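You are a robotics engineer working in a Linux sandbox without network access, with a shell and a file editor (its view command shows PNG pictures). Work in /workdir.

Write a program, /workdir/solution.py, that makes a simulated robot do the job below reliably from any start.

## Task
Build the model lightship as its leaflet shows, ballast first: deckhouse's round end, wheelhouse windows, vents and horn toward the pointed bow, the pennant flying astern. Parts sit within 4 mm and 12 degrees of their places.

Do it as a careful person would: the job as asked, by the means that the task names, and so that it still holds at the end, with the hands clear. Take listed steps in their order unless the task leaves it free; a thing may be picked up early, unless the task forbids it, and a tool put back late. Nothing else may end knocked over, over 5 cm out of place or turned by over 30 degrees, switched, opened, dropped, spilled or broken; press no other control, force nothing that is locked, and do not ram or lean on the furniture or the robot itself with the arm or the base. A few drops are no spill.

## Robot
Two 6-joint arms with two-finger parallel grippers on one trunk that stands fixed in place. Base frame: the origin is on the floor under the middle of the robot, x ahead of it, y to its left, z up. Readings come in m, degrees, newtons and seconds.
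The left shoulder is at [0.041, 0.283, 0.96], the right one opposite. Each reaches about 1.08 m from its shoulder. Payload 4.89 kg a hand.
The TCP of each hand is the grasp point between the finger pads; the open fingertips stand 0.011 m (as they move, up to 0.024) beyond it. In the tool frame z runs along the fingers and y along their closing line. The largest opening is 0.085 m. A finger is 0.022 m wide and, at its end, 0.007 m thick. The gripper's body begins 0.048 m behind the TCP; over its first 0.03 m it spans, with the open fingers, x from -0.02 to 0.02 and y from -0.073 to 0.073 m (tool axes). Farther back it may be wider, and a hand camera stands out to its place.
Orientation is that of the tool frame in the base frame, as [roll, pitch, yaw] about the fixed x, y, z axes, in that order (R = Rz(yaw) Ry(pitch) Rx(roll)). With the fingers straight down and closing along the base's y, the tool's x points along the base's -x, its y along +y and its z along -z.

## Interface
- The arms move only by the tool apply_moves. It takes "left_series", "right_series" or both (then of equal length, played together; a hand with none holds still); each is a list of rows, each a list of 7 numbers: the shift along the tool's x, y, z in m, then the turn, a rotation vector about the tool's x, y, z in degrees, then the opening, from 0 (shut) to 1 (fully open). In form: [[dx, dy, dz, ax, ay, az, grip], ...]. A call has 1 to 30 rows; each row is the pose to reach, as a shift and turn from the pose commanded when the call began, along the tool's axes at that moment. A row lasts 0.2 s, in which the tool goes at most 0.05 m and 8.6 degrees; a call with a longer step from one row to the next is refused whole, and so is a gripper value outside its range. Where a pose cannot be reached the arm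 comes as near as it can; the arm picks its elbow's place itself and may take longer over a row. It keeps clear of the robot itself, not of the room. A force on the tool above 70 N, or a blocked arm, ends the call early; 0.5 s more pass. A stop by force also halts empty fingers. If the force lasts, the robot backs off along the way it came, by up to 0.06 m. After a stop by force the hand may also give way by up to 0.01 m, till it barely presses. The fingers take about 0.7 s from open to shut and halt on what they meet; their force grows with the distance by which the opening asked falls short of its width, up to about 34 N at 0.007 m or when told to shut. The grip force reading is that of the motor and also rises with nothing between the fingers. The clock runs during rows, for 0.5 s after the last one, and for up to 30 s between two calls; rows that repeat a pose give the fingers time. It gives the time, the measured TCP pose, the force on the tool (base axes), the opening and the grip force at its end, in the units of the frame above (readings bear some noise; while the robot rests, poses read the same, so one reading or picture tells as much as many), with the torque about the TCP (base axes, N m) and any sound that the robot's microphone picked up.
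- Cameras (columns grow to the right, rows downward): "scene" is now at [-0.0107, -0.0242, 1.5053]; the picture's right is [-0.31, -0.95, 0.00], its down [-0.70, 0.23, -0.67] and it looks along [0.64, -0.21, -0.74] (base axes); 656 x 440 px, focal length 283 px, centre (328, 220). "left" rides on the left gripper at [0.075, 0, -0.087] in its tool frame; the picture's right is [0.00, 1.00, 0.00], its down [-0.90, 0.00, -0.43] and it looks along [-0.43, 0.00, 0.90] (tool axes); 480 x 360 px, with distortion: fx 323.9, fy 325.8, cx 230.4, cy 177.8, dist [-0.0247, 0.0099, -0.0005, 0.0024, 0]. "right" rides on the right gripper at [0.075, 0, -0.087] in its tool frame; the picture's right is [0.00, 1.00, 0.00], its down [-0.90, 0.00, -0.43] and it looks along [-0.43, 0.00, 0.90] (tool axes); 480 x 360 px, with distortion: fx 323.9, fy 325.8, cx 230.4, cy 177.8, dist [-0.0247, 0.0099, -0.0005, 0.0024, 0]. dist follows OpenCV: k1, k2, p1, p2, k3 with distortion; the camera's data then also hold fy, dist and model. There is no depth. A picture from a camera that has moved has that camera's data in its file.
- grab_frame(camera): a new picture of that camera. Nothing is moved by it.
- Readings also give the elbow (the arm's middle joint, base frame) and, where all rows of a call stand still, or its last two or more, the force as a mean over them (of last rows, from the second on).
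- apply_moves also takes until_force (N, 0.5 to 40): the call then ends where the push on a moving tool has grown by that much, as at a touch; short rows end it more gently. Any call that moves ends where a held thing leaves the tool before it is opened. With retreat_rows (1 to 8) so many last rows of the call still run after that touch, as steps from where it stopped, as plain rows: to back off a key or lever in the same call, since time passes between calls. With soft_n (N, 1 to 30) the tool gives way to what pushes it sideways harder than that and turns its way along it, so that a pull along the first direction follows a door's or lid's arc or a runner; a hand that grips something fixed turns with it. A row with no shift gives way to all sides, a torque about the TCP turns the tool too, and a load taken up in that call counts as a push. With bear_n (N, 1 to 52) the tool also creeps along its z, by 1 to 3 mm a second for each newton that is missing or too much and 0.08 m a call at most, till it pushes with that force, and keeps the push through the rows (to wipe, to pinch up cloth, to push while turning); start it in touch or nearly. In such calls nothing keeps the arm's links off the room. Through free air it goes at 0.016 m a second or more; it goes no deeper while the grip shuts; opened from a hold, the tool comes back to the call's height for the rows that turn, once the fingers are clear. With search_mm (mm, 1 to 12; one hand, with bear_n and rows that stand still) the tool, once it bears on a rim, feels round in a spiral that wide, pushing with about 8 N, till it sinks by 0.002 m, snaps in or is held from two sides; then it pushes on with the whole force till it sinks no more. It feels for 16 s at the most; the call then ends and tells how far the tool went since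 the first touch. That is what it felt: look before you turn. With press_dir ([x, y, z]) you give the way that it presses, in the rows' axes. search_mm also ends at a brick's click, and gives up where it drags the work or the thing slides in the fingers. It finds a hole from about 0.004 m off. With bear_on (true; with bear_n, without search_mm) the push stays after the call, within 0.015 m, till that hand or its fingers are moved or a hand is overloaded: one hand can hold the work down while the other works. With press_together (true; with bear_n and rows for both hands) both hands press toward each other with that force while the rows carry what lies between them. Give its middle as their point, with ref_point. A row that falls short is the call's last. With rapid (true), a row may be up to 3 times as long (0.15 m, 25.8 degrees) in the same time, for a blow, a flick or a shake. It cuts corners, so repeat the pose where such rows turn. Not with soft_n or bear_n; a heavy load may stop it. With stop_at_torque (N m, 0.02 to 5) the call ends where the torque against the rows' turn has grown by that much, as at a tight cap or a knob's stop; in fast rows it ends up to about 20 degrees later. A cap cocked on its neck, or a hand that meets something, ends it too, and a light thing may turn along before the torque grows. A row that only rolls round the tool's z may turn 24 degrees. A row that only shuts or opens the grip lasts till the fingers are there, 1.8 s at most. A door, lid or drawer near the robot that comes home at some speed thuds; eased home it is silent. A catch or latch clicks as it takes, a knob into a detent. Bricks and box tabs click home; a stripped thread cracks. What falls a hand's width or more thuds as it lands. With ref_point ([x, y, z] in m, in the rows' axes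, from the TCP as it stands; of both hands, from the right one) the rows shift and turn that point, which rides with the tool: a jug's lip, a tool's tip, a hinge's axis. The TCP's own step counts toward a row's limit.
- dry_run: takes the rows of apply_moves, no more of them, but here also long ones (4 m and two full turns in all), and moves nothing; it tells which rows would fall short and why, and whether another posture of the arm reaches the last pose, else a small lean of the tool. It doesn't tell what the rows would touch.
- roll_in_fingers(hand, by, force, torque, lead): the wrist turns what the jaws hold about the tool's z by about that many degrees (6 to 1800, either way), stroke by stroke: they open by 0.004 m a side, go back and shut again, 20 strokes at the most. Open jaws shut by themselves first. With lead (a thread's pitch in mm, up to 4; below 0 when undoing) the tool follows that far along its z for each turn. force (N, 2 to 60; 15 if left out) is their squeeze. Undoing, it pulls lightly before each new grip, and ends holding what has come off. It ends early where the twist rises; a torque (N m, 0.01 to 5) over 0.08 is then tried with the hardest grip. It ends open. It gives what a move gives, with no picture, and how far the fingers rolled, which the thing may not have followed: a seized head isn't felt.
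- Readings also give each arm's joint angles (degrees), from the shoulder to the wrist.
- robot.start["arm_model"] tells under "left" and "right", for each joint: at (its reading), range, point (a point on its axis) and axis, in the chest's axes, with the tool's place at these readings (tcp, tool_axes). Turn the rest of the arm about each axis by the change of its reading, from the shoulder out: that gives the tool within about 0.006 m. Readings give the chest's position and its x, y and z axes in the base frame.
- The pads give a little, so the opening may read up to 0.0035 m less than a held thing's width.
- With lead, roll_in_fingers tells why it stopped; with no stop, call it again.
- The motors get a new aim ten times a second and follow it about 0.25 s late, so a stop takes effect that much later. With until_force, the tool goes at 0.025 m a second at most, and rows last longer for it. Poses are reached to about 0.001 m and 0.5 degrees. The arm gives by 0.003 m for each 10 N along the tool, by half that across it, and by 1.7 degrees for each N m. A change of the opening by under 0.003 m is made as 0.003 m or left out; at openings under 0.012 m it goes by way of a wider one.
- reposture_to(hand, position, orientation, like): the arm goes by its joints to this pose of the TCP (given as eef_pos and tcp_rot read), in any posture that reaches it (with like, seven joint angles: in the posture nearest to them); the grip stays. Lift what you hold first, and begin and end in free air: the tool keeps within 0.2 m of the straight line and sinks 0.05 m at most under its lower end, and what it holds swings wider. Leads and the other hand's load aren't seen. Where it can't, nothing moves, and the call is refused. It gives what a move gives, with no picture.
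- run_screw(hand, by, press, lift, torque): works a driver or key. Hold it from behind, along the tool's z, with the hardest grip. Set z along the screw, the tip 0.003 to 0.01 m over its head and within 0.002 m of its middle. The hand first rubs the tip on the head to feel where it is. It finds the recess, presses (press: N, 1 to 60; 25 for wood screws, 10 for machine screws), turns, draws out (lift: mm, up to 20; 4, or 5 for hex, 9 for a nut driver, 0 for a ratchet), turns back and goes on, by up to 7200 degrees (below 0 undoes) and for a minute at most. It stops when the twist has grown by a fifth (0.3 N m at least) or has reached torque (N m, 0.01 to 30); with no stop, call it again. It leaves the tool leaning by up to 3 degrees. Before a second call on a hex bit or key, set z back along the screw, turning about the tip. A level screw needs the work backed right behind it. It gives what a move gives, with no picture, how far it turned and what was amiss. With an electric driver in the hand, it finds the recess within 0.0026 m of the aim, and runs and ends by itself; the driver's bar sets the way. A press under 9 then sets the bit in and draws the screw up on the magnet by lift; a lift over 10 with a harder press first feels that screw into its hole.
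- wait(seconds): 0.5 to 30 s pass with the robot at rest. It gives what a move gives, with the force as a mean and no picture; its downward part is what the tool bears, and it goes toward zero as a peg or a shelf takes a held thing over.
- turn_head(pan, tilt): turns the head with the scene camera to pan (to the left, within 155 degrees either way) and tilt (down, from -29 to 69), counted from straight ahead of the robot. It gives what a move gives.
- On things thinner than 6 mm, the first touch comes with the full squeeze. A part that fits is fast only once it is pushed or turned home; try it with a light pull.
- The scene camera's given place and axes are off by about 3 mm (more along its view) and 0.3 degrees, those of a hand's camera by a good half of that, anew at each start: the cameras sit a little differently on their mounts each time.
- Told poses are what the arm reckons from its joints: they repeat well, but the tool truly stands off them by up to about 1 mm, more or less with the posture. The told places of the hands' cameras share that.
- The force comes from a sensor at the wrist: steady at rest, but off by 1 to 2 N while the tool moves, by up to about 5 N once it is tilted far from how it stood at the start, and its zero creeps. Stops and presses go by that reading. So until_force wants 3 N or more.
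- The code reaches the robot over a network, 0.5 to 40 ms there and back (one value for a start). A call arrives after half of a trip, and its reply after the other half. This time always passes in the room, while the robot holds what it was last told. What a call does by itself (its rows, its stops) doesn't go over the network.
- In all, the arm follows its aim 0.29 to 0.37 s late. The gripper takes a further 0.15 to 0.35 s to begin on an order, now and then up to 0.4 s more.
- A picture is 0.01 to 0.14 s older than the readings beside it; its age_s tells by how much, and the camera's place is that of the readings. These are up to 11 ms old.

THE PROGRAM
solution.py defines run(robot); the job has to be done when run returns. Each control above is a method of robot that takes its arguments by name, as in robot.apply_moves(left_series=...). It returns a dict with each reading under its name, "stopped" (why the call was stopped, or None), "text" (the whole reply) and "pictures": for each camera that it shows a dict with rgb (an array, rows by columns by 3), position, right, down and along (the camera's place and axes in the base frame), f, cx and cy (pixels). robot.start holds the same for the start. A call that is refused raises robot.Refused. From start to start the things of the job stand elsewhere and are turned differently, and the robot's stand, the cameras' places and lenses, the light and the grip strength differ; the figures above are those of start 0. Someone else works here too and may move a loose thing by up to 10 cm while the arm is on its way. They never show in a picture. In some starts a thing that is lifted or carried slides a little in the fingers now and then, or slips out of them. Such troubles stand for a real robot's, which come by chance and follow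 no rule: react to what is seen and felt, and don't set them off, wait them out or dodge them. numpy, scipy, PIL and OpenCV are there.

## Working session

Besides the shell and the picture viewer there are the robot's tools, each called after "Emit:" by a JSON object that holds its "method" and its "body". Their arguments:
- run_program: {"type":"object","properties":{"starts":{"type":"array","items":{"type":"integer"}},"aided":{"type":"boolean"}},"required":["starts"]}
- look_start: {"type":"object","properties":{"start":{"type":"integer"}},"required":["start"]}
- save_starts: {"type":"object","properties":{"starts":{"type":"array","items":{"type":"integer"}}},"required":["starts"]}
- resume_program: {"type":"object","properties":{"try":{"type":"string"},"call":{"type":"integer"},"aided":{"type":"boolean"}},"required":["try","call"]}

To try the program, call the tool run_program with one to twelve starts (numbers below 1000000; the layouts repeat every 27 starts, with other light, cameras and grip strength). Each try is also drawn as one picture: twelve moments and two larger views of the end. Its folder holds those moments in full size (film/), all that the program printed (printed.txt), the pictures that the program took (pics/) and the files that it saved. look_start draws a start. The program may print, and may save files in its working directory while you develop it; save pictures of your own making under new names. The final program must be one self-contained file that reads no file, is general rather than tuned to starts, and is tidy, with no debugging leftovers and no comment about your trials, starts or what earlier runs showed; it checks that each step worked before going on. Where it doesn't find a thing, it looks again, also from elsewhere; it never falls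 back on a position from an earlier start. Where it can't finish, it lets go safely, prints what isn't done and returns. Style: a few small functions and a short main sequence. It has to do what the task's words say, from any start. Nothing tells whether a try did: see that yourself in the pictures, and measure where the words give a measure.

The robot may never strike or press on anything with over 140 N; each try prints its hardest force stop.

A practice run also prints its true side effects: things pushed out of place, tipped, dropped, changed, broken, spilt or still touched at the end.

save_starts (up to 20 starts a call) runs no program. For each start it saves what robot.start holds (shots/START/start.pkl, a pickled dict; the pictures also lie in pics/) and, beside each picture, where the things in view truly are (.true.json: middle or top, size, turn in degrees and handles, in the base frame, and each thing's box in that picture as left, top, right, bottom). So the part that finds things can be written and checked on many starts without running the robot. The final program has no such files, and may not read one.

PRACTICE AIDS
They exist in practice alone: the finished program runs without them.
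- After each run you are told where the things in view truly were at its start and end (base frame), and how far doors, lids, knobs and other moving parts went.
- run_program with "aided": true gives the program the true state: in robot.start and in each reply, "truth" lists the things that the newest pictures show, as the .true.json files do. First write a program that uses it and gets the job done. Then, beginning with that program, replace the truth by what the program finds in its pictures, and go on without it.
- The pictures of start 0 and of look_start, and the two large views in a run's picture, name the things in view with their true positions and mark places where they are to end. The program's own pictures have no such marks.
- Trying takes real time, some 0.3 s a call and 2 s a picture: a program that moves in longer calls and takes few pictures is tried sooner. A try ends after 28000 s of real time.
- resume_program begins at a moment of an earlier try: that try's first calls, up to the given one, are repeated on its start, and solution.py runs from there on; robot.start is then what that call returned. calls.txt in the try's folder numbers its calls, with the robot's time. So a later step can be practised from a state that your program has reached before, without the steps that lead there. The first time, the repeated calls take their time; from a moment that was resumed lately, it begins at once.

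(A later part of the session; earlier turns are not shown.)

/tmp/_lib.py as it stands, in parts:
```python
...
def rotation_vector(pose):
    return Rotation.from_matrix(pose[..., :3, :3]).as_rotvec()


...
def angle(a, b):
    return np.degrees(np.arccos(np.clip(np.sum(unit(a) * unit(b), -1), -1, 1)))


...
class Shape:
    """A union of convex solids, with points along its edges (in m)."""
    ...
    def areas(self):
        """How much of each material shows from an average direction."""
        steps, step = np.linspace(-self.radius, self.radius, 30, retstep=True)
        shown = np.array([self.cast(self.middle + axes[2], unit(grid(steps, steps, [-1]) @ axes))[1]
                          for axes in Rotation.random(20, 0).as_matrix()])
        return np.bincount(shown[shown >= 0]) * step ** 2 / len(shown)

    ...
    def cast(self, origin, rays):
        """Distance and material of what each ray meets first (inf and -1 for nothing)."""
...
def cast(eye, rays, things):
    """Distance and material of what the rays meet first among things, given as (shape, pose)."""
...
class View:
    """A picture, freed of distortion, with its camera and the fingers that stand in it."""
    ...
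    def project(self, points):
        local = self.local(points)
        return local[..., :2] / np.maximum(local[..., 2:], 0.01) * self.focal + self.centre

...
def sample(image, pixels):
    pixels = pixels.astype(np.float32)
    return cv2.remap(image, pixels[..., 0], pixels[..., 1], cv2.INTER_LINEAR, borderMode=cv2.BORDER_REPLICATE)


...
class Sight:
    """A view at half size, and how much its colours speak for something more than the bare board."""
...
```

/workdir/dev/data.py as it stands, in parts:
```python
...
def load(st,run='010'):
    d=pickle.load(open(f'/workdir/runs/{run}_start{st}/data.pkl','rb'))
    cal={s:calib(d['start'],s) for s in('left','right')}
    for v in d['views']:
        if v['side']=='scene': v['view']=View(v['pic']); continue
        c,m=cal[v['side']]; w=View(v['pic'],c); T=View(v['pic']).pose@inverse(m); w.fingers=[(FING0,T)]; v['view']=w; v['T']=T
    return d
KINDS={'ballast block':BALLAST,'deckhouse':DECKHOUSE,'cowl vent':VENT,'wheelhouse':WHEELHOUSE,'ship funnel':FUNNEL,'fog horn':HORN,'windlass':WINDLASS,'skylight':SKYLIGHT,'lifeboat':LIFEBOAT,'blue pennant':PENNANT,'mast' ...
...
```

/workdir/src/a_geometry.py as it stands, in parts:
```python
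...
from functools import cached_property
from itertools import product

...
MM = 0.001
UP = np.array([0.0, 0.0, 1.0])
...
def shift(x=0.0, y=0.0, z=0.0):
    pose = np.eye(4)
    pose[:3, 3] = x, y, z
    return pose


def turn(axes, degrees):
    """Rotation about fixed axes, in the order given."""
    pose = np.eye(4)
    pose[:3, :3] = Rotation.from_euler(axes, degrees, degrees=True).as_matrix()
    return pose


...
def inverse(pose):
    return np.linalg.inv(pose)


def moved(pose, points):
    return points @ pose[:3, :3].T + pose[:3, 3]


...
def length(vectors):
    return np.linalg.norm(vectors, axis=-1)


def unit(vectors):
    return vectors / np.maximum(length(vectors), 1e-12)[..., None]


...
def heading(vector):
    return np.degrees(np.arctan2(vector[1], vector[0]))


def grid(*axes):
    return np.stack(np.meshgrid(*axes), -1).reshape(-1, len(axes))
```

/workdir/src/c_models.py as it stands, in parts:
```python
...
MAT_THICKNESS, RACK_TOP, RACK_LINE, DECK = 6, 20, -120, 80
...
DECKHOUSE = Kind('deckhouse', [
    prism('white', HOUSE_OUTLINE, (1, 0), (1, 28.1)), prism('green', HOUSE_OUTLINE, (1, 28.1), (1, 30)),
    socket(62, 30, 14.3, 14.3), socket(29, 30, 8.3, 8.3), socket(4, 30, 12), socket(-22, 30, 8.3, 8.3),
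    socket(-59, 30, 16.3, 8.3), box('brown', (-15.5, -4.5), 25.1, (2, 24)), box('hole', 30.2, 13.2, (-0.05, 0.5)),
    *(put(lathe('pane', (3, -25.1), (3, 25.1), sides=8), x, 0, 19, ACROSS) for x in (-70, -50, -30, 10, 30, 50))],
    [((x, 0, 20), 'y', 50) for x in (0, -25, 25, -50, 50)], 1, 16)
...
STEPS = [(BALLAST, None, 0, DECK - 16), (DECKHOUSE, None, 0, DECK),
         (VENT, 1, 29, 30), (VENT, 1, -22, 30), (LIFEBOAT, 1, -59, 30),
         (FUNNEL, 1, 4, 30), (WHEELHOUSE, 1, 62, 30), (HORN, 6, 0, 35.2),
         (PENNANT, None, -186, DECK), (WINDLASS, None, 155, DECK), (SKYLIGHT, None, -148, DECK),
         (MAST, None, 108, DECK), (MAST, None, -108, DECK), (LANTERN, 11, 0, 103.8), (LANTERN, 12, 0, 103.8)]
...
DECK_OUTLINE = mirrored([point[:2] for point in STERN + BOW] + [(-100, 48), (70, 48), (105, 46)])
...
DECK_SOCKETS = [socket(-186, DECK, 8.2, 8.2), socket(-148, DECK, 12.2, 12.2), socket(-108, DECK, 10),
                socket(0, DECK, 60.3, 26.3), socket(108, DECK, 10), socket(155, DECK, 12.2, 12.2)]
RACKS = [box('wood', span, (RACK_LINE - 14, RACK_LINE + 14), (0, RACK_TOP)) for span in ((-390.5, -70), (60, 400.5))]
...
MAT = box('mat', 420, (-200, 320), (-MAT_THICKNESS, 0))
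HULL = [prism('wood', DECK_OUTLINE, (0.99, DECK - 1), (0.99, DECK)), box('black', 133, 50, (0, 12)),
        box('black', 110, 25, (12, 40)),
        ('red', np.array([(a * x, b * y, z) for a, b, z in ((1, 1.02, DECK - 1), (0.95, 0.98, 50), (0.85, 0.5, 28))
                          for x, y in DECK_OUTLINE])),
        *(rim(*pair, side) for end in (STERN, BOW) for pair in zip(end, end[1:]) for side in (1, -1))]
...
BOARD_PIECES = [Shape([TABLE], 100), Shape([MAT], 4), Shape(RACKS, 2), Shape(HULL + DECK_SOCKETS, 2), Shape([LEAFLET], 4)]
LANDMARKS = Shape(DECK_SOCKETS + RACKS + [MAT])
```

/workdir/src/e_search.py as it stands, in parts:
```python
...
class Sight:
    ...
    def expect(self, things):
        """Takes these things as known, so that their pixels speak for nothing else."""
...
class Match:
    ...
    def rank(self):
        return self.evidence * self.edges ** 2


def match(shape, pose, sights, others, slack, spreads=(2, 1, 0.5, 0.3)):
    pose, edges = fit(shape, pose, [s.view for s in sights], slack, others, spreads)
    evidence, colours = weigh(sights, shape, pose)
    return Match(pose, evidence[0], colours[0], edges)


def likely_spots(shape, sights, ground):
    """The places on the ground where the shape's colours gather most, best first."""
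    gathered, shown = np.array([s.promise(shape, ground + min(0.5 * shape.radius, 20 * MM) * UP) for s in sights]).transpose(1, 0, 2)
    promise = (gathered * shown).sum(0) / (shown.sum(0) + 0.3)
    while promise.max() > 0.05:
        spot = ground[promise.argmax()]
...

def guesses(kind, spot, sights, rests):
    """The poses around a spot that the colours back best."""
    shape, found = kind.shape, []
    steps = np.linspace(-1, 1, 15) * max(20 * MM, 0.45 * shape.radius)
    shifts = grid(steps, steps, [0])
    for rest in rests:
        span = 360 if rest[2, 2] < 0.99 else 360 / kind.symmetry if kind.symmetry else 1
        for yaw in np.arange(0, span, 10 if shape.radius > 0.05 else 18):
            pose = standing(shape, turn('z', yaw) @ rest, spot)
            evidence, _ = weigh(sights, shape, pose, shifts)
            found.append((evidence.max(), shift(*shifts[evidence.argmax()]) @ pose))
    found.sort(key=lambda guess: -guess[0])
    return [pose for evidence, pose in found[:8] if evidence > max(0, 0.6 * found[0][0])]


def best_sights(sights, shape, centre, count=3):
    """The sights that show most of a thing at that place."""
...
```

```bash
cd /workdir; export OMP_NUM_THREADS=1; sed -i 's/^from itertools import product/from itertools import islice, product/' src/a_geometry.py
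python3 - <<'E'
p='/workdir/src/e_search.py'; s=open(p).read()
s=s.replace('''        return self.evidence * self.edges ** 2
''','''        return self.evidence * self.edges ** 2

    @property
    def plausible(self):
        return self.colours > 0.8 and self.edges > 0.5

    @property
    def sure(self):
        return self.colours > 1.8 and self.edges > 0.68


def best_match(matches):
    return max((m for m in matches if m and m.plausible), key=lambda m: m.rank, default=None)
''')
s=s.replace("def guesses(kind, spot, sights, rests):","def guesses(kind, spot, sights):").replace("for rest in rests:","for rest in kind.rests:")
open(p,'w').write(s)
E
git -C /workdir status >/dev/null 2>&1 || true
mv src/f_arm.py src/g_kinematics.py
cat > src/f_bench.py <<'E'
# ---------------------------------------------------------------- where things are

MAT_HEIGHT = 0.746


def find_board(view):
    """Finds the board by the hull's red side in a picture from the head; returns its pose and the fit."""
    red, green, blue = view.image.transpose(2, 0, 1) + 6
    redness = np.clip(np.log(red * blue / green ** 2) + np.log(red / green) - 0.5, 0, 1)
    shifts, found = grid(np.arange(0.5, 1.1, 0.008), np.arange(-0.5, 0.5, 0.008), [MAT_HEIGHT]), []
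    side = np.array([(x, -0.98 * y, 62) for x, y in DECK_OUTLINE if y >= 0]) * MM
    side = np.vstack([np.linspace(*pair, 3) for pair in zip(side[side[:, 0].argsort()], side[side[:, 0].argsort()][1:])])
    for yaw in range(-150, -29, 3):
        points = shifts[:, None] + moved(turn('z', yaw), side)
        on, over, under = (sample(redness, view.project(points + rise * UP)).mean(1) for rise in (0, 0.045, -0.06))
        score = on - (over + under) / 2
        found.append((score.max(), shift(*shifts[score.argmax()]) @ turn('z', yaw)))
    rough = max(found, key=lambda guess: guess[0])[1]
    fits = [fit(WHOLE_BOARD, rough @ shift(x, y), [view], (20, 20, 2, 0.1, 0.1, 3), spreads=(10, 6, 4, 3))
            for x, y in product((-0.02, 0, 0.02), (-0.01, 0.01))]
    return max(fits, key=lambda result: result[1])


@dataclass(eq=False)
class Part:
    """One part of the kit. It has no pose while it is lost or in a hand."""
    kind: Kind
    host: 'Part'
    seat: np.ndarray
    pose: np.ndarray = None
    seated: bool = False
    held: bool = False

    @property
    def centre(self):
        return moved(self.pose, self.kind.shape.middle)


class Bench:
    """What is known of the board and the parts."""

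    def __init__(self):
        self.board, self.parts = None, []
        for kind, host, x, z in STEPS:
            self.parts.append(Part(kind, None if host is None else self.parts[host], shift(x * MM, 0, z * MM)))

    def goal(self, part):
        return (part.host.pose if part.host else self.board) @ part.seat

    def fixtures(self):
        return [(shape, self.board) for shape in BOARD_PIECES]

    def placed(self, *left_out):
        return [(p.kind.shape, p.pose) for p in self.parts if p.pose is not None and p not in left_out]

    def things(self, *left_out):
        return self.fixtures() + self.placed(*left_out)

    def lost(self):
        lost = [p for p in self.parts if p.pose is None and not p.held]
        return sorted(lost, key=lambda p: -p.kind.shape.areas.sum())

    def rack_seats(self, kind):
        return [self.board @ shift(x * MM, RACK_LINE * MM, RACK_TOP * MM) @ turn('z', yaw)
                for x, long, wide, kinds in RACK_SOCKETS if kind in kinds
                for yaw in range(0, 360 // kind.symmetry if kind.symmetry else 1, 90 if long == wide else 180)]

    def ground(self, centre=None, reach=0.13):
        """Points on the tops where a part can lie: around a centre, or anywhere."""
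        points = moved(self.board, grid(np.arange(-540, 541, 5), np.arange(-250, 230, 5), [0]) * MM)
        if centre is not None:
            points = points[length((points - centre)[:, :2]) < reach]
        eye = self.board[:3, 3] + 20 * UP
        tops = self.fixtures() + [(p.kind.shape, p.pose) for p in self.parts if p.seated and p.kind is DECKHOUSE]
        return eye + unit(points - eye) * cast(eye, unit(points - eye), tops)[0][:, None]

    def measure_board(self, views, slack, spreads):
        pose, edges = fit(LANDMARKS, self.board, views, slack, self.things()[3:], spreads, self.board)
        for part in self.parts:
            if part.pose is not None:
                part.pose = pose @ inverse(self.board) @ part.pose
        self.board = pose
        return edges

    def search(self, part, sights, ground):
        """The best match for the part in a rack or on the ground, among what isn't known as something else."""
        shape, others, best = part.kind.shape, self.things(part)[2:], None
        for spot in islice(likely_spots(shape, sights, ground), 4):
            near = best_sights(sights, shape, spot + 0.015 * UP)
            if near:
                racked = [seat for seat in self.rack_seats(part.kind) if length((seat[:3, 3] - spot)[:2]) < 0.06]
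                best = best_match([best, *(match(shape, pose, near, others, (4, 4, 3, 8, 8, 12))
                                           for pose in racked + guesses(part.kind, spot, near))])
            if best and best.sure:
                break
        return best

    def update(self, sights):
        """Measures anew the loose parts that these sights show, and looks in them for lost ones."""
        for part in sorted((p for p in self.parts if p.pose is not None and not p.seated),
                           key=lambda p: -p.kind.shape.areas.sum()):
            shape, near = part.kind.shape, self.sights_of(part, sights)
            if near:
                found = match(shape, part.pose, near, self.things(part)[2:], (3, 3, 3, 6, 6, 8))
                if not found.sure:
                    found = best_match([found, self.search(part, near, self.ground(part.centre))])
                part.pose = found.pose if found else None
        for doubts_allowed in (False, True):
            for part in self.lost():
                for sight in sights:
                    sight.expect(self.placed())
                found = self.search(part, sights, self.ground())
                if found and (found.sure or doubts_allowed):
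                    part.pose = found.pose

    def sights_of(self, part, sights):
        for sight in sights:
            sight.expect(self.placed(part))
        return best_sights(sights, part.kind.shape, part.centre)


E
python3 - <<'E'
p='/workdir/src/c_models.py'; s=open(p).read()
s=s.replace("LANDMARKS = Shape(DECK_SOCKETS + RACKS + [MAT])\n","LANDMARKS = Shape(DECK_SOCKETS + RACKS + [MAT])\nWHOLE_BOARD = Shape(HULL + RACKS + [MAT], 6)\n")
open(p,'w').write(s)
E
cat > /tmp/d.py <<'E'
import sys,time; sys.path.insert(0,'dev')
from data import *
L=pickle.load(open('dev/layouts.pkl','rb'))
for s in range(27):
    st=pickle.load(open(f'shots/{s}/start.pkl','rb')); t=time.time()
    p,e=find_board(View(st['pictures']['scene'])); H=L[s][0]; D=inverse(H)@p
    print(s,f'{time.time()-t:.1f}s e{e:.2f}',D[:3,3]*1000,f'{heading(D[:3,0]):.2f}')
Hs,GT=pickle.load(open('dev/gt.pkl','rb'))
for s in Hs:
    d=load(s); p,e=find_board(d['views'][0]['view']); D=inverse(Hs[s])@p
    print(s,f'e{e:.2f}',D[:3,3]*1000,f'{heading(D[:3,0]):.2f}')
E
python3 /tmp/d.py
```

```text
0 3.9s e0.78 [-4.81  0.09 -1.  ] 0.23
1 3.9s e0.77 [0.97 1.16 3.76] -0.15
2 3.9s e0.79 [ 5.92 -4.82  2.47] -0.06
3 4.0s e0.77 [0.2  3.02 2.81] 0.17
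4 4.2s e0.71 [-6.06  3.32  6.35] -0.15
5 4.3s e0.81 [-1.93  0.68  7.25] 0.11
6 4.2s e0.77 [-2.54 -0.29 -2.84] 0.14
7 3.9s e0.75 [-5.16  4.21 -1.12] -0.02
8 3.7s e0.78 [-2.28  9.27  3.65] -0.25
9 3.8s e0.79 [ 2.62  2.15 -0.85] -0.20
10 3.8s e0.74 [-4.09 -1.33 -5.1 ] -0.13
11 4.0s e0.79 [-6.94  1.55 -0.58] 0.29
12 3.0s e0.77 [-7.58  0.66  1.54] 0.10
13 2.8s e0.78 [-6.15  6.28  3.65] -0.05
14 2.8s e0.78 [1.86 2.89 3.13] -0.20
15 2.8s e0.77 [-6.8   4.38  1.51] 0.28
16 2.9s e0.80 [ 3.95 11.45  0.04] -0.41
17 2.8s e0.80 [-0.36 -0.04 -0.85] 0.05
18 2.9s e0.78 [-2.08  4.65  0.04] 0.17
19 2.9s e0.75 [-8.58 -0.34  0.85] 0.22
20 3.2s e0.74 [ 2.8  -0.92 -0.57] 0.00
21 3.0s e0.75 [-2.06  2.1  -0.16] -0.14
22 3.0s e0.78 [-6.07  1.27 -3.23] 0.21
23 3.0s e0.75 [ 4.57  5.24 -1.22] -0.30
24 2.9s e0.78 [-5.01  2.11  5.95] 0.29
25 3.0s e0.74 [-4.4  -0.4   3.38] 0.45
26 3.0s e0.77 [-3.39  3.92  2.31] 0.01
0 e0.79 [-4.26 -1.26  1.26] 0.22
4 e0.75 [-4.9   4.32  5.02] -0.21
5 e0.80 [-2.07  0.26  6.83] 0.27
6 e0.78 [-2.67 -0.55 -2.58] 0.28
```

```bash
cd /workdir; export OMP_NUM_THREADS=1; cat > /tmp/a.py <<'E'
import sys,time; sys.path.insert(0,'dev')
from data import *
Hs,GT=pickle.load(open('dev/gt.pkl','rb'))
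for s in map(int,sys.argv[1:]):
    d=load(s); B=Bench(); B.board,_=find_board(View(d['start']['pictures']['scene'])); t=time.time()
    views=[v['view'] for v in d['views'] if v['tag']=='survey']
    e=B.measure_board(views,(15,15,15,.2,.2,1),(8,4,2,1,.5)); D=inverse(Hs[s])@B.board
    print(s,f'board {time.time()-t:.1f}s e{e:.2f}',D[:3,3]*1000,np.degrees(rotation_vector(D)))
    sights=[Sight(v,B.fixtures(),np.array([100,100,80.])) for v in views]
    def err(k,pose):
        p=min([p for n,p in GT[s] if KINDS[n] is k],key=lambda p:length(p[:3,3]-pose[:3,3]))
        a=angle(p[:3,2],pose[:3,2]) if k.symmetry==0 else min(np.degrees(length(rotation_vector(inverse(p)@pose@turn('z',y)))) for y in(0,180)[:k.symmetry])
        return f'{length(moved(p,k.shape.middle)-moved(pose,k.shape.middle))*1000:.1f}mm {a:.0f}d'
    old=B.search
    def search(part,*a):
        t=time.time(); m=old(part,*a); print(f'   {part.kind.name} {time.time()-t:.1f}s',m and f'c{m.colours:.1f} e{m.edges:.2f} {err(part.kind,m.pose)}'); return m
    B.search=search
    B.update(sights); print(f'total {time.time()-t:.0f}s',[p.kind.name for p in B.lost()])
E
python3 /tmp/a.py 0 4 > /tmp/o1 & python3 /tmp/a.py 5 6 > /tmp/o2; wait; paste /tmp/o1 /tmp/o2 | column -t -s$'\t'
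```

```text
bash: column: command not found
```

```bash
paste /tmp/o1 /tmp/o2 | expand -t 60
```

```text
0 board 1.7s e0.79 [ 0.01 -0.48 -0.01] [-0.12 -0.04  0.01]  5 board 1.6s e0.74 [ 0.07 -0.22 -0.35] [-0.05  0.06  0.02]
   deckhouse 3.2s c2.7 e0.85 1.1mm 0d                          deckhouse 4.8s c2.6 e0.81 0.7mm 0d
   ballast 1.8s c2.6 e0.60 2.5mm 179d                          ballast 0.4s c2.5 e0.71 0.8mm 4d
   wheelhouse 2.2s c2.5 e0.85 0.3mm 0d                         wheelhouse 3.6s c2.6 e0.85 0.7mm 1d
   funnel 0.3s c2.4 e0.83 0.6mm 0d                             funnel 0.6s c2.3 e0.80 0.5mm 0d
   mast 0.5s c2.3 e0.82 0.6mm 1d                               mast 0.8s c2.3 e0.80 2.8mm 3d
   mast 0.8s c2.2 e0.82 1.8mm 0d                               mast 1.3s c1.6 e0.80 0.7mm 0d
   skylight 4.5s c2.7 e0.67 0.9mm 1d                           skylight 3.2s c2.7 e0.64 0.9mm 1d
   lifeboat 0.5s c2.7 e0.72 1.7mm 2d                           lifeboat 0.7s c2.7 e0.73 1.1mm 2d
   windlass 2.4s c1.6 e0.76 0.5mm 0d                           windlass 3.3s c1.5 e0.74 0.9mm 2d
   lantern 1.2s c2.0 e0.82 0.4mm 0d                            lantern 1.1s c2.1 e0.82 1.3mm 1d
   lantern 1.0s c2.0 e0.83 0.5mm 1d                            lantern 0.8s c2.2 e0.84 1.3mm 0d
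   pennant 1.2s c2.6 e0.76 0.3mm 0d                            pennant 1.5s c2.7 e0.75 0.7mm 0d
   cowl vent 1.2s c2.8 e0.84 1.2mm 1d                          cowl vent 0.9s c2.5 e0.78 0.9mm 2d
   cowl vent 1.0s c2.7 e0.83 0.5mm 0d                          cowl vent 0.9s c2.6 e0.73 1.0mm 8d
   fog horn 1.1s c2.8 e0.74 0.5mm 1d                           fog horn 1.1s c2.7 e0.72 0.4mm 2d
   ballast 1.9s c2.6 e0.60 2.5mm 179d                          mast 1.3s c1.6 e0.80 0.7mm 0d
   skylight 6.4s c2.7 e0.67 0.9mm 1d                           skylight 2.9s c2.7 e0.64 0.9mm 1d
   windlass 2.6s c1.6 e0.76 0.5mm 0d                           windlass 2.2s c1.5 e0.74 0.9mm 2d
total 39s []                                                total 36s []
4 board 2.4s e0.76 [ 0.14  0.32 -0.49] [ 0.02 -0.3   0.01]  6 board 1.7s e0.79 [ 0.01 -0.14 -0.09] [-0.    0.05 -0.01]
   deckhouse 5.0s c2.4 e0.85 0.7mm 0d                          deckhouse 5.5s c2.7 e0.86 0.4mm 0d
   ballast 2.8s c2.4 e0.67 0.7mm 2d                            ballast 6.1s c2.6 e0.54 1.9mm 170d
   wheelhouse 2.9s c2.5 e0.84 0.8mm 0d                         wheelhouse 3.6s c2.6 e0.77 0.4mm 1d
   funnel 1.0s c1.8 e0.83 0.9mm 0d                             funnel 0.4s c2.4 e0.85 0.9mm 0d
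   mast 0.9s c2.2 e0.82 5.1mm 1d                               mast 1.1s c2.3 e0.82 1.5mm 0d
   mast 0.8s c2.3 e0.82 0.3mm 0d                               mast 2.4s c0.8 e0.83 0.8mm 0d
   skylight 1.2s c2.6 e0.69 0.6mm 1d                           skylight 5.1s c2.5 e0.66 0.8mm 2d
   lifeboat 1.0s c2.9 e0.80 1.9mm 6d                           lifeboat 1.9s c2.7 e0.78 3.0mm 4d
   windlass 2.3s c1.7 e0.80 0.2mm 1d                           windlass 4.2s c1.7 e0.80 0.5mm 1d
   lantern 0.6s c2.2 e0.78 0.6mm 0d                            lantern 0.9s c2.6 e0.73 1.4mm 6d
   lantern 0.4s c2.0 e0.83 0.6mm 0d                            lantern 0.6s c2.2 e0.85 0.9mm 0d
   pennant 1.4s c2.1 e0.77 0.4mm 1d                            pennant 0.8s c2.7 e0.79 1.4mm 1d
   cowl vent 0.7s c2.8 e0.86 1.2mm 2d                          cowl vent 1.5s c2.6 e0.81 0.5mm 2d
   cowl vent 1.0s c2.6 e0.83 3.6mm 2d                          cowl vent 1.6s c2.4 e0.81 1.0mm 2d
   fog horn 2.1s c2.8 e0.77 1.0mm 1d                           fog horn 1.8s c2.7 e0.76 0.9mm 1d
   ballast 4.3s c2.4 e0.67 0.7mm 2d                            ballast 7.2s c2.6 e0.54 1.9mm 170d
   windlass 1.9s c1.7 e0.80 0.2mm 1d                           mast 2.2s c0.8 e0.83 0.8mm 0d
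total 36s []                                                   skylight 5.5s c2.5 e0.66 0.8mm 2d
                                                               windlass 1.3s c1.7 e0.80 0.5mm 1d
                                                            total 58s []
```

```bash
cd /workdir; export OMP_NUM_THREADS=1; cat > /tmp/e.py <<'E'
import sys,time; sys.path.insert(0,'dev')
from data import *
Hs,GT=pickle.load(open('dev/gt.pkl','rb'))
# impostors: each kind fitted on every other small part, and the true fit, in two close views
for s in map(int,sys.argv[1:]):
    d=load(s); H=Hs[s]; board=[(b,H) for b in BOARD_PIECES]
    allv=[v for v in d['views'] if v['tag'] in KINDS]
    for i,(n,p) in enumerate(GT[s]):
        k=KINDS[n]; c=moved(p,k.shape.middle)
        vs=sorted([v['view'] for v in allv if v['tag']==n],key=lambda v:length(v.project(c)-v.centre))[:3]
        vs=[v for v in vs if length(v.project(c)-v.centre)<60][-2:]
        if not vs: continue
        ss=[Sight(v,board,np.array([105,105,85.])) for v in vs]
        known=[(KINDS[m].shape,q) for j,(m,q) in enumerate(GT[s]) if j!=i]
        for x in ss: x.expect(known)
        m=match(k.shape,p,ss,board[2:]+known,(3,3,3,6,6,8)); out=f'{s} {k.name:10s} n{len(ss)} TRUE c{m.colours:.1f} e{m.edges:.2f} r{m.rank:.0f}'
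        if k not in (DECKHOUSE,MAST):
          spot=np.array([*c[:2],moved(p,k.shape.corners)[:,2].min()])
          for o in KINDS.values():
            if o in (k,DECKHOUSE): continue
            ms=[match(o.shape,g,ss,board[2:]+known,(4,4,3,8,8,12)) for g in guesses(o,spot,ss)[:3]]
            ms=[m for m in ms if m.edges+0.1*m.colours>0.62]
            if ms:
                m=max(ms,key=lambda m:m.edges+0.1*m.colours); out+=f' | {o.name} c{m.colours:.1f} e{m.edges:.2f} r{m.rank:.0f}'
        print(out,flush=True)
E
python3 /tmp/e.py 0 4 > /tmp/o1 & python3 /tmp/e.py 5 6 > /tmp/o2; wait; cat /tmp/o1 /tmp/o2
```

```text
0 deckhouse  n2 TRUE c2.7 e0.85 r16186
0 pennant    n2 TRUE c2.3 e0.78 r581
0 skylight   n2 TRUE c2.8 e0.75 r1559 | fog horn c1.8 e0.59 r278 | windlass c2.1 e0.54 r381 | lantern c2.3 e0.50 r335
0 mast       n2 TRUE c2.0 e0.80 r820
0 lifeboat   n2 TRUE c2.7 e0.77 r1460 | cowl vent c2.2 e0.60 r431 | fog horn c1.5 e0.53 r198 | skylight c1.2 e0.53 r282
0 cowl vent  n2 TRUE c2.8 e0.79 r733
0 funnel     n2 TRUE c2.4 e0.83 r1685 | fog horn c2.1 e0.44 r182 | lantern c2.6 e0.62 r635
0 cowl vent  n2 TRUE c2.7 e0.83 r627
0 wheelhouse n2 TRUE c2.6 e0.84 r3316 | fog horn c2.3 e0.45 r212 | skylight c1.5 e0.48 r304
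0 mast       n2 TRUE c1.8 e0.83 r799
0 fog horn   n2 TRUE c2.7 e0.78 r813 | lantern c1.4 e0.57 r305
0 windlass   n2 TRUE c2.0 e0.79 r806 | fog horn c0.6 e0.60 r90 | lantern c1.5 e0.56 r280
0 lantern    n2 TRUE c2.3 e0.84 r1041 | fog horn c1.2 e0.53 r131
0 lantern    n1 TRUE c2.3 e0.85 r931 | fog horn c1.5 e0.61 r198
4 ballast    n2 TRUE c2.4 e0.59 r1556 | fog horn c2.4 e0.41 r174
4 deckhouse  n2 TRUE c2.7 e0.83 r15878
4 pennant    n2 TRUE c2.4 e0.75 r592
4 skylight   n2 TRUE c2.6 e0.70 r1034 | fog horn c1.7 e0.45 r178
4 mast       n2 TRUE c2.0 e0.82 r901
4 lifeboat   n2 TRUE c2.8 e0.80 r1244 | fog horn c2.7 e0.42 r209
4 cowl vent  n2 TRUE c2.7 e0.83 r625
4 funnel     n2 TRUE c2.4 e0.84 r1732 | fog horn c2.1 e0.48 r224 | lantern c2.4 e0.57 r498
4 cowl vent  n2 TRUE c2.8 e0.84 r1129 | fog horn c0.9 e0.55 r132
4 wheelhouse n2 TRUE c2.6 e0.85 r3501
4 mast       n2 TRUE c1.6 e0.78 r640
4 fog horn   n2 TRUE c2.7 e0.79 r799
4 windlass   n2 TRUE c2.1 e0.83 r897 | fog horn c1.8 e0.61 r249 | lantern c1.4 e0.59 r271
4 lantern    n2 TRUE c2.5 e0.84 r1070 | fog horn c0.9 e0.57 r140
4 lantern    n2 TRUE c2.3 e0.82 r865 | fog horn c1.4 e0.53 r143
5 ballast    n2 TRUE c2.6 e0.52 r1365
5 deckhouse  n2 TRUE c2.7 e0.83 r16275
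5 pennant    n2 TRUE c2.6 e0.79 r565 | cowl vent c0.9 e0.57 r84
5 skylight   n2 TRUE c2.4 e0.71 r1203
5 mast       n2 TRUE c2.4 e0.78 r917
5 lifeboat   n2 TRUE c2.7 e0.75 r1397 | cowl vent c1.9 e0.61 r384 | fog horn c1.4 e0.49 r185 | skylight c1.4 e0.53 r323
5 cowl vent  n2 TRUE c2.6 e0.82 r623
5 funnel     n2 TRUE c1.8 e0.83 r1226 | fog horn c2.3 e0.45 r212 | lantern c2.5 e0.58 r541
5 cowl vent  n2 TRUE c2.6 e0.76 r629
5 wheelhouse n2 TRUE c2.7 e0.83 r3481
5 mast       n2 TRUE c2.1 e0.79 r1187
5 fog horn   n2 TRUE c2.8 e0.73 r614
5 windlass   n2 TRUE c1.9 e0.73 r651 | lantern c1.0 e0.59 r234
5 lantern    n2 TRUE c2.2 e0.77 r719
5 lantern    n2 TRUE c2.3 e0.79 r793 | fog horn c1.4 e0.54 r153
6 ballast    n2 TRUE c2.6 e0.62 r2046
6 deckhouse  n2 TRUE c2.7 e0.85 r16338
6 pennant    n2 TRUE c2.8 e0.78 r864
6 skylight   n2 TRUE c2.7 e0.71 r1205 | fog horn c2.0 e0.46 r200 | windlass c2.2 e0.45 r266 | lantern c2.2 e0.49 r284
6 mast       n2 TRUE c2.1 e0.82 r910
6 lifeboat   n2 TRUE c2.6 e0.78 r1092 | fog horn c2.4 e0.41 r195
6 cowl vent  n2 TRUE c2.3 e0.84 r542
6 funnel     n2 TRUE c2.6 e0.85 r1568 | fog horn c2.2 e0.43 r168 | windlass c1.9 e0.48 r264 | lantern c2.4 e0.59 r488
6 cowl vent  n2 TRUE c2.4 e0.83 r539
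6 wheelhouse n2 TRUE c2.7 e0.82 r3525
6 mast       n2 TRUE c1.8 e0.78 r713
6 fog horn   n2 TRUE c2.7 e0.75 r708
6 windlass   n2 TRUE c2.1 e0.78 r823 | lantern c1.3 e0.50 r206
6 lantern    n2 TRUE c2.6 e0.78 r841 | fog horn c1.6 e0.48 r143
6 lantern    n2 TRUE c2.5 e0.79 r864 | fog horn c1.4 e0.53 r148
```

```bash
cd /workdir; export OMP_NUM_THREADS=1; python3 - <<'E'
p='/workdir/src/e_search.py'; s=open(p).read()
s=s.replace('''        return self.colours > 0.8 and self.edges > 0.5
''','''        return self.colours > 0.4 and self.edges + 0.1 * self.colours > 0.72
''').replace('''        return self.colours > 1.8 and self.edges > 0.68
''','''        return self.colours > 0.4 and self.edges + 0.1 * self.colours > 0.89
''')
open(p,'w').write(s)
E
python3 - <<'E'
import sys; sys.path.insert(0,'/workdir/dev')
from data import *
for k in KINDS.values(): print(k.name,len(k.shape.skin),k.shape.centre_of_mass*1000,[tuple(r[2,:3].round(2).tolist()) for r in k.rests])
print([len(b.skin) for b in BOARD_PIECES])
L=pickle.load(open('/workdir/dev/layouts.pkl','rb'))
for s in (0,1,2,3,7,8):
    H,T=L[s]; print(s,H[:3,3],heading(H[:3,0]))
    print('  ',[(t['name'][-6:],*(moved(inverse(H),np.array(t['centre']))*1000).round().astype(int).tolist(),round(t['tilt'])) for t in T if t['name'] in KINDS])
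print(L[0][1][0])
E
```

```text
ballast 148 [ 0.   0.  15.8] [(0.0, 0.0, 1.0), (0.0, -1.0, 0.0), (-0.0, -0.0, -1.0), (-1.0, -0.0, 0.0)]
deckhouse 1583 [33.15  0.   14.99] [(0.0, 0.0, 1.0), (0.0, 0.0, -1.0), (0.0, 1.0, 0.0), (0.0, -1.0, 0.0), (-1.0, -0.0, 0.0), (1.0, 0.0, 0.0)]
cowl vent 317 [-0.22 -0.   17.24] [(0.0, 0.0, 1.0), (1.0, -0.0, 0.02), (0.84, 0.55, 0.03), (0.84, -0.55, 0.03), (0.33, 0.94, 0.03), (0.33, -0.94, 0.03), (-1.0, 0.0, 0.02)]
wheelhouse 545 [ 0.24 -0.   16.71] [(0.0, 0.0, 1.0), (-1.0, 0.0, 0.09), (1.0, 0.0, 0.09), (-0.0, -0.0, -1.0), (0.0, 1.0, 0.09), (0.0, -1.0, 0.09), (0.0, 0.73, 0.69), (0.0, -0.73, 0.69)]
funnel 496 [-0.   -0.   27.16] [(0.0, 0.0, 1.0), (1.0, 0.0, -0.0), (0.0, 0.0, -1.0)]
fog horn 185 [ 5.33 -0.   10.09] [(0.0, 0.0, 1.0), (0.12, 0.99, 0.0), (0.12, -0.99, 0.0), (0.16, -0.31, -0.94), (0.16, 0.31, -0.94), (-0.69, 0.0, 0.72), (-0.62, 0.46, 0.64), (-0.62, -0.46, 0.64), (0.98, 0.0, 0.2), (-1.0, 0.0, -0.0)]
windlass 329 [ 0.   -0.    7.63] [(0.0, 0.0, 1.0), (0.99, 0.0, -0.14), (0.0, -1.0, -0.05), (0.0, -0.84, 0.54), (0.0, 0.0, -1.0)]
skylight 227 [0.   0.   6.73] [(0.0, 0.0, 1.0), (0.0, -0.46, -0.89), (0.0, 1.0, 0.07), (0.0, 0.81, 0.59), (0.74, 0.0, 0.67), (1.0, 0.0, 0.07)]
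lifeboat 333 [-0.    0.    7.49] [(0.0, 0.0, 1.0), (0.0, 0.97, 0.24), (0.0, -0.4, -0.91), (-0.77, -0.0, 0.64)]
pennant 179 [-1.14  0.   14.15] [(0.0, 0.0, 1.0), (0.0, 1.0, 0.0), (0.0, -1.0, 0.0), (-1.0, 0.0, 0.0), (0.89, 0.0, 0.45), (0.43, 0.0, -0.9), (-0.0, 0.0, -1.0)]
mast 596 [-0.   0.  48.7] [(0.0, 0.0, 1.0), (1.0, 0.0, 0.01), (0.0, 0.0, -1.0)]
lantern 292 [-0.   -0.   15.11] [(0.0, 0.0, 1.0), (1.0, 0.0, 0.02), (0.71, 0.0, -0.7), (0.0, 0.0, -1.0)]
[40, 680, 1012, 2694, 438]
0 [ 0.82 -0.09  0.75] -93.74797803748012
   [(' block', -339, 150, 16, 0), ('khouse', 433, 21, 14, 4), ('ennant', -231, -166, 37, 0), ('ylight', -257, -86, 16, 0), ('mast', -370, -120, 68, 0), ('feboat', -114, -78, 8, 77), ('l vent', -8, -198, 24, 0), ('funnel', 365, 85, 36, 0), ('l vent', 252, -181, 24, 0), ('lhouse', 111, -171, 17, 86), ('mast', 380, -120, 69, 0), ('g horn', 304, -84, 7, 90), ('ndlass', 309, -50, 19, 0), ('antern', -323, 65, 18, 0), ('antern', -282, 117, 18, 0)]
1 [ 0.8  -0.01  0.75] -91.75652007324321
   [(' block', -139, -203, 15, 11), ('khouse', 427, 9, 15, 4), ('ennant', -289, -160, 37, 0), ('ylight', -269, 136, 16, 0), ('mast', -370, -120, 68, 0), ('feboat', 0, -156, 16, 0), ('l vent', -209, -93, 24, 0), ('funnel', 311, -214, 30, 0), ('l vent', -237, -182, 24, 0), ('lhouse', 170, -175, 17, 86), ('mast', 380, -120, 69, 0), ('g horn', 269, -74, 10, 43), ('ndlass', 260, -35, 19, 0), ('antern', -327, 151, 18, 0), ('antern', -318, 53, 18, 0)]
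2 [ 0.78 -0.01  0.75] -84.1829657809726
   [(' block', -320, -62, 16, 0), ('khouse', 378, -22, 15, 0), ('ennant', -324, 49, 37, 0), ('ylight', -319, -190, 16, 0), ('mast', -370, -120, 68, 0), ('feboat', -94, -160, 16, 0), ('l vent', -141, -76, 24, 0), ('funnel', 377, -177, 36, 0), ('l vent', 302, -188, 24, 0), ('lhouse', 289, 100, 24, 0), ('mast', 380, -120, 69, 0), ('g horn', 259, -38, 10, 43), ('ndlass', 109, -170, 18, 0), ('antern', -152, -213, 15, 19), ('antern', -266, 122, 18, 0)]
3 [ 0.74 -0.15  0.75] -93.9004937423819
   [(' block', -303, 28, 16, 0), ('khouse', 413, -191, 14, 6), ('ennant', -322, -89, 37, 0), ('ylight', -224, -160, 16, 0), ('mast', -370, -120, 68, 0), ('feboat', -164, -196, 16, 0), ('l vent', -202, -76, 24, 0), ('funnel', 236, -182, 36, 0), ('l vent', 274, -27, 25, 0), ('lhouse', 366, -73, 24, 0), ('mast', 380, -120, 69, 0), ('g horn', 109, -189, 10, 43), ('ndlass', 289, 76, 19, 0), ('antern', -286, 97, 18, 0), ('antern', -241, -52, 18, 0)]
7 [0.75 0.09 0.75] -84.33503662151287
   [(' block', -260, 37, 16, 0), ('khouse', 398, 57, 15, 0), ('ennant', -320, -83, 37, 0), ('ylight', -367, -212, 10, 0), ('mast', -370, -120, 68, 0), ('feboat', -114, -160, 16, 0), ('l vent', -164, 90, 24, 0), ('funnel', 383, -73, 36, 0), ('l vent', 126, 83, 25, 0), ('lhouse', 301, -71, 24, 0), ('mast', 380, -120, 69, 0), ('g horn', 303, -189, 10, 43), ('ndlass', 258, 65, 19, 0), ('antern', -241, 118, 18, 0), ('antern', -273, -176, 18, 0)]
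8 [0.77 0.08 0.75] -86.02326902492244
   [(' block', -302, 153, 16, 0), ('khouse', 394, 59, 15, 0), ('ennant', -407, -184, 37, 0), ('ylight', -331, -76, 16, 0), ('mast', -370, -120, 68, 0), ('feboat', -174, -154, 16, 0), ('l vent', 2, -96, 24, 0), ('funnel', 111, 77, 36, 0), ('l vent', -217, -199, 24, 0), ('lhouse', 267, 133, 24, 0), ('mast', 380, -120, 69, 0), ('g horn', 379, -54, 10, 43), ('ndlass', 243, -165, 18, 0), ('antern', -276, -29, 18, 0), ('antern', -238, 91, 18, 0)]
{'name': 'ballast block', 'centre': [0.992, 0.238, 0.762], 'size': [0.06, 0.026, 0.032], 'yaw': 5.0, 'tilt': 0, 'foot_top_z': [0.746, 0.778], 'box': [231, 332, 248, 366]}
```

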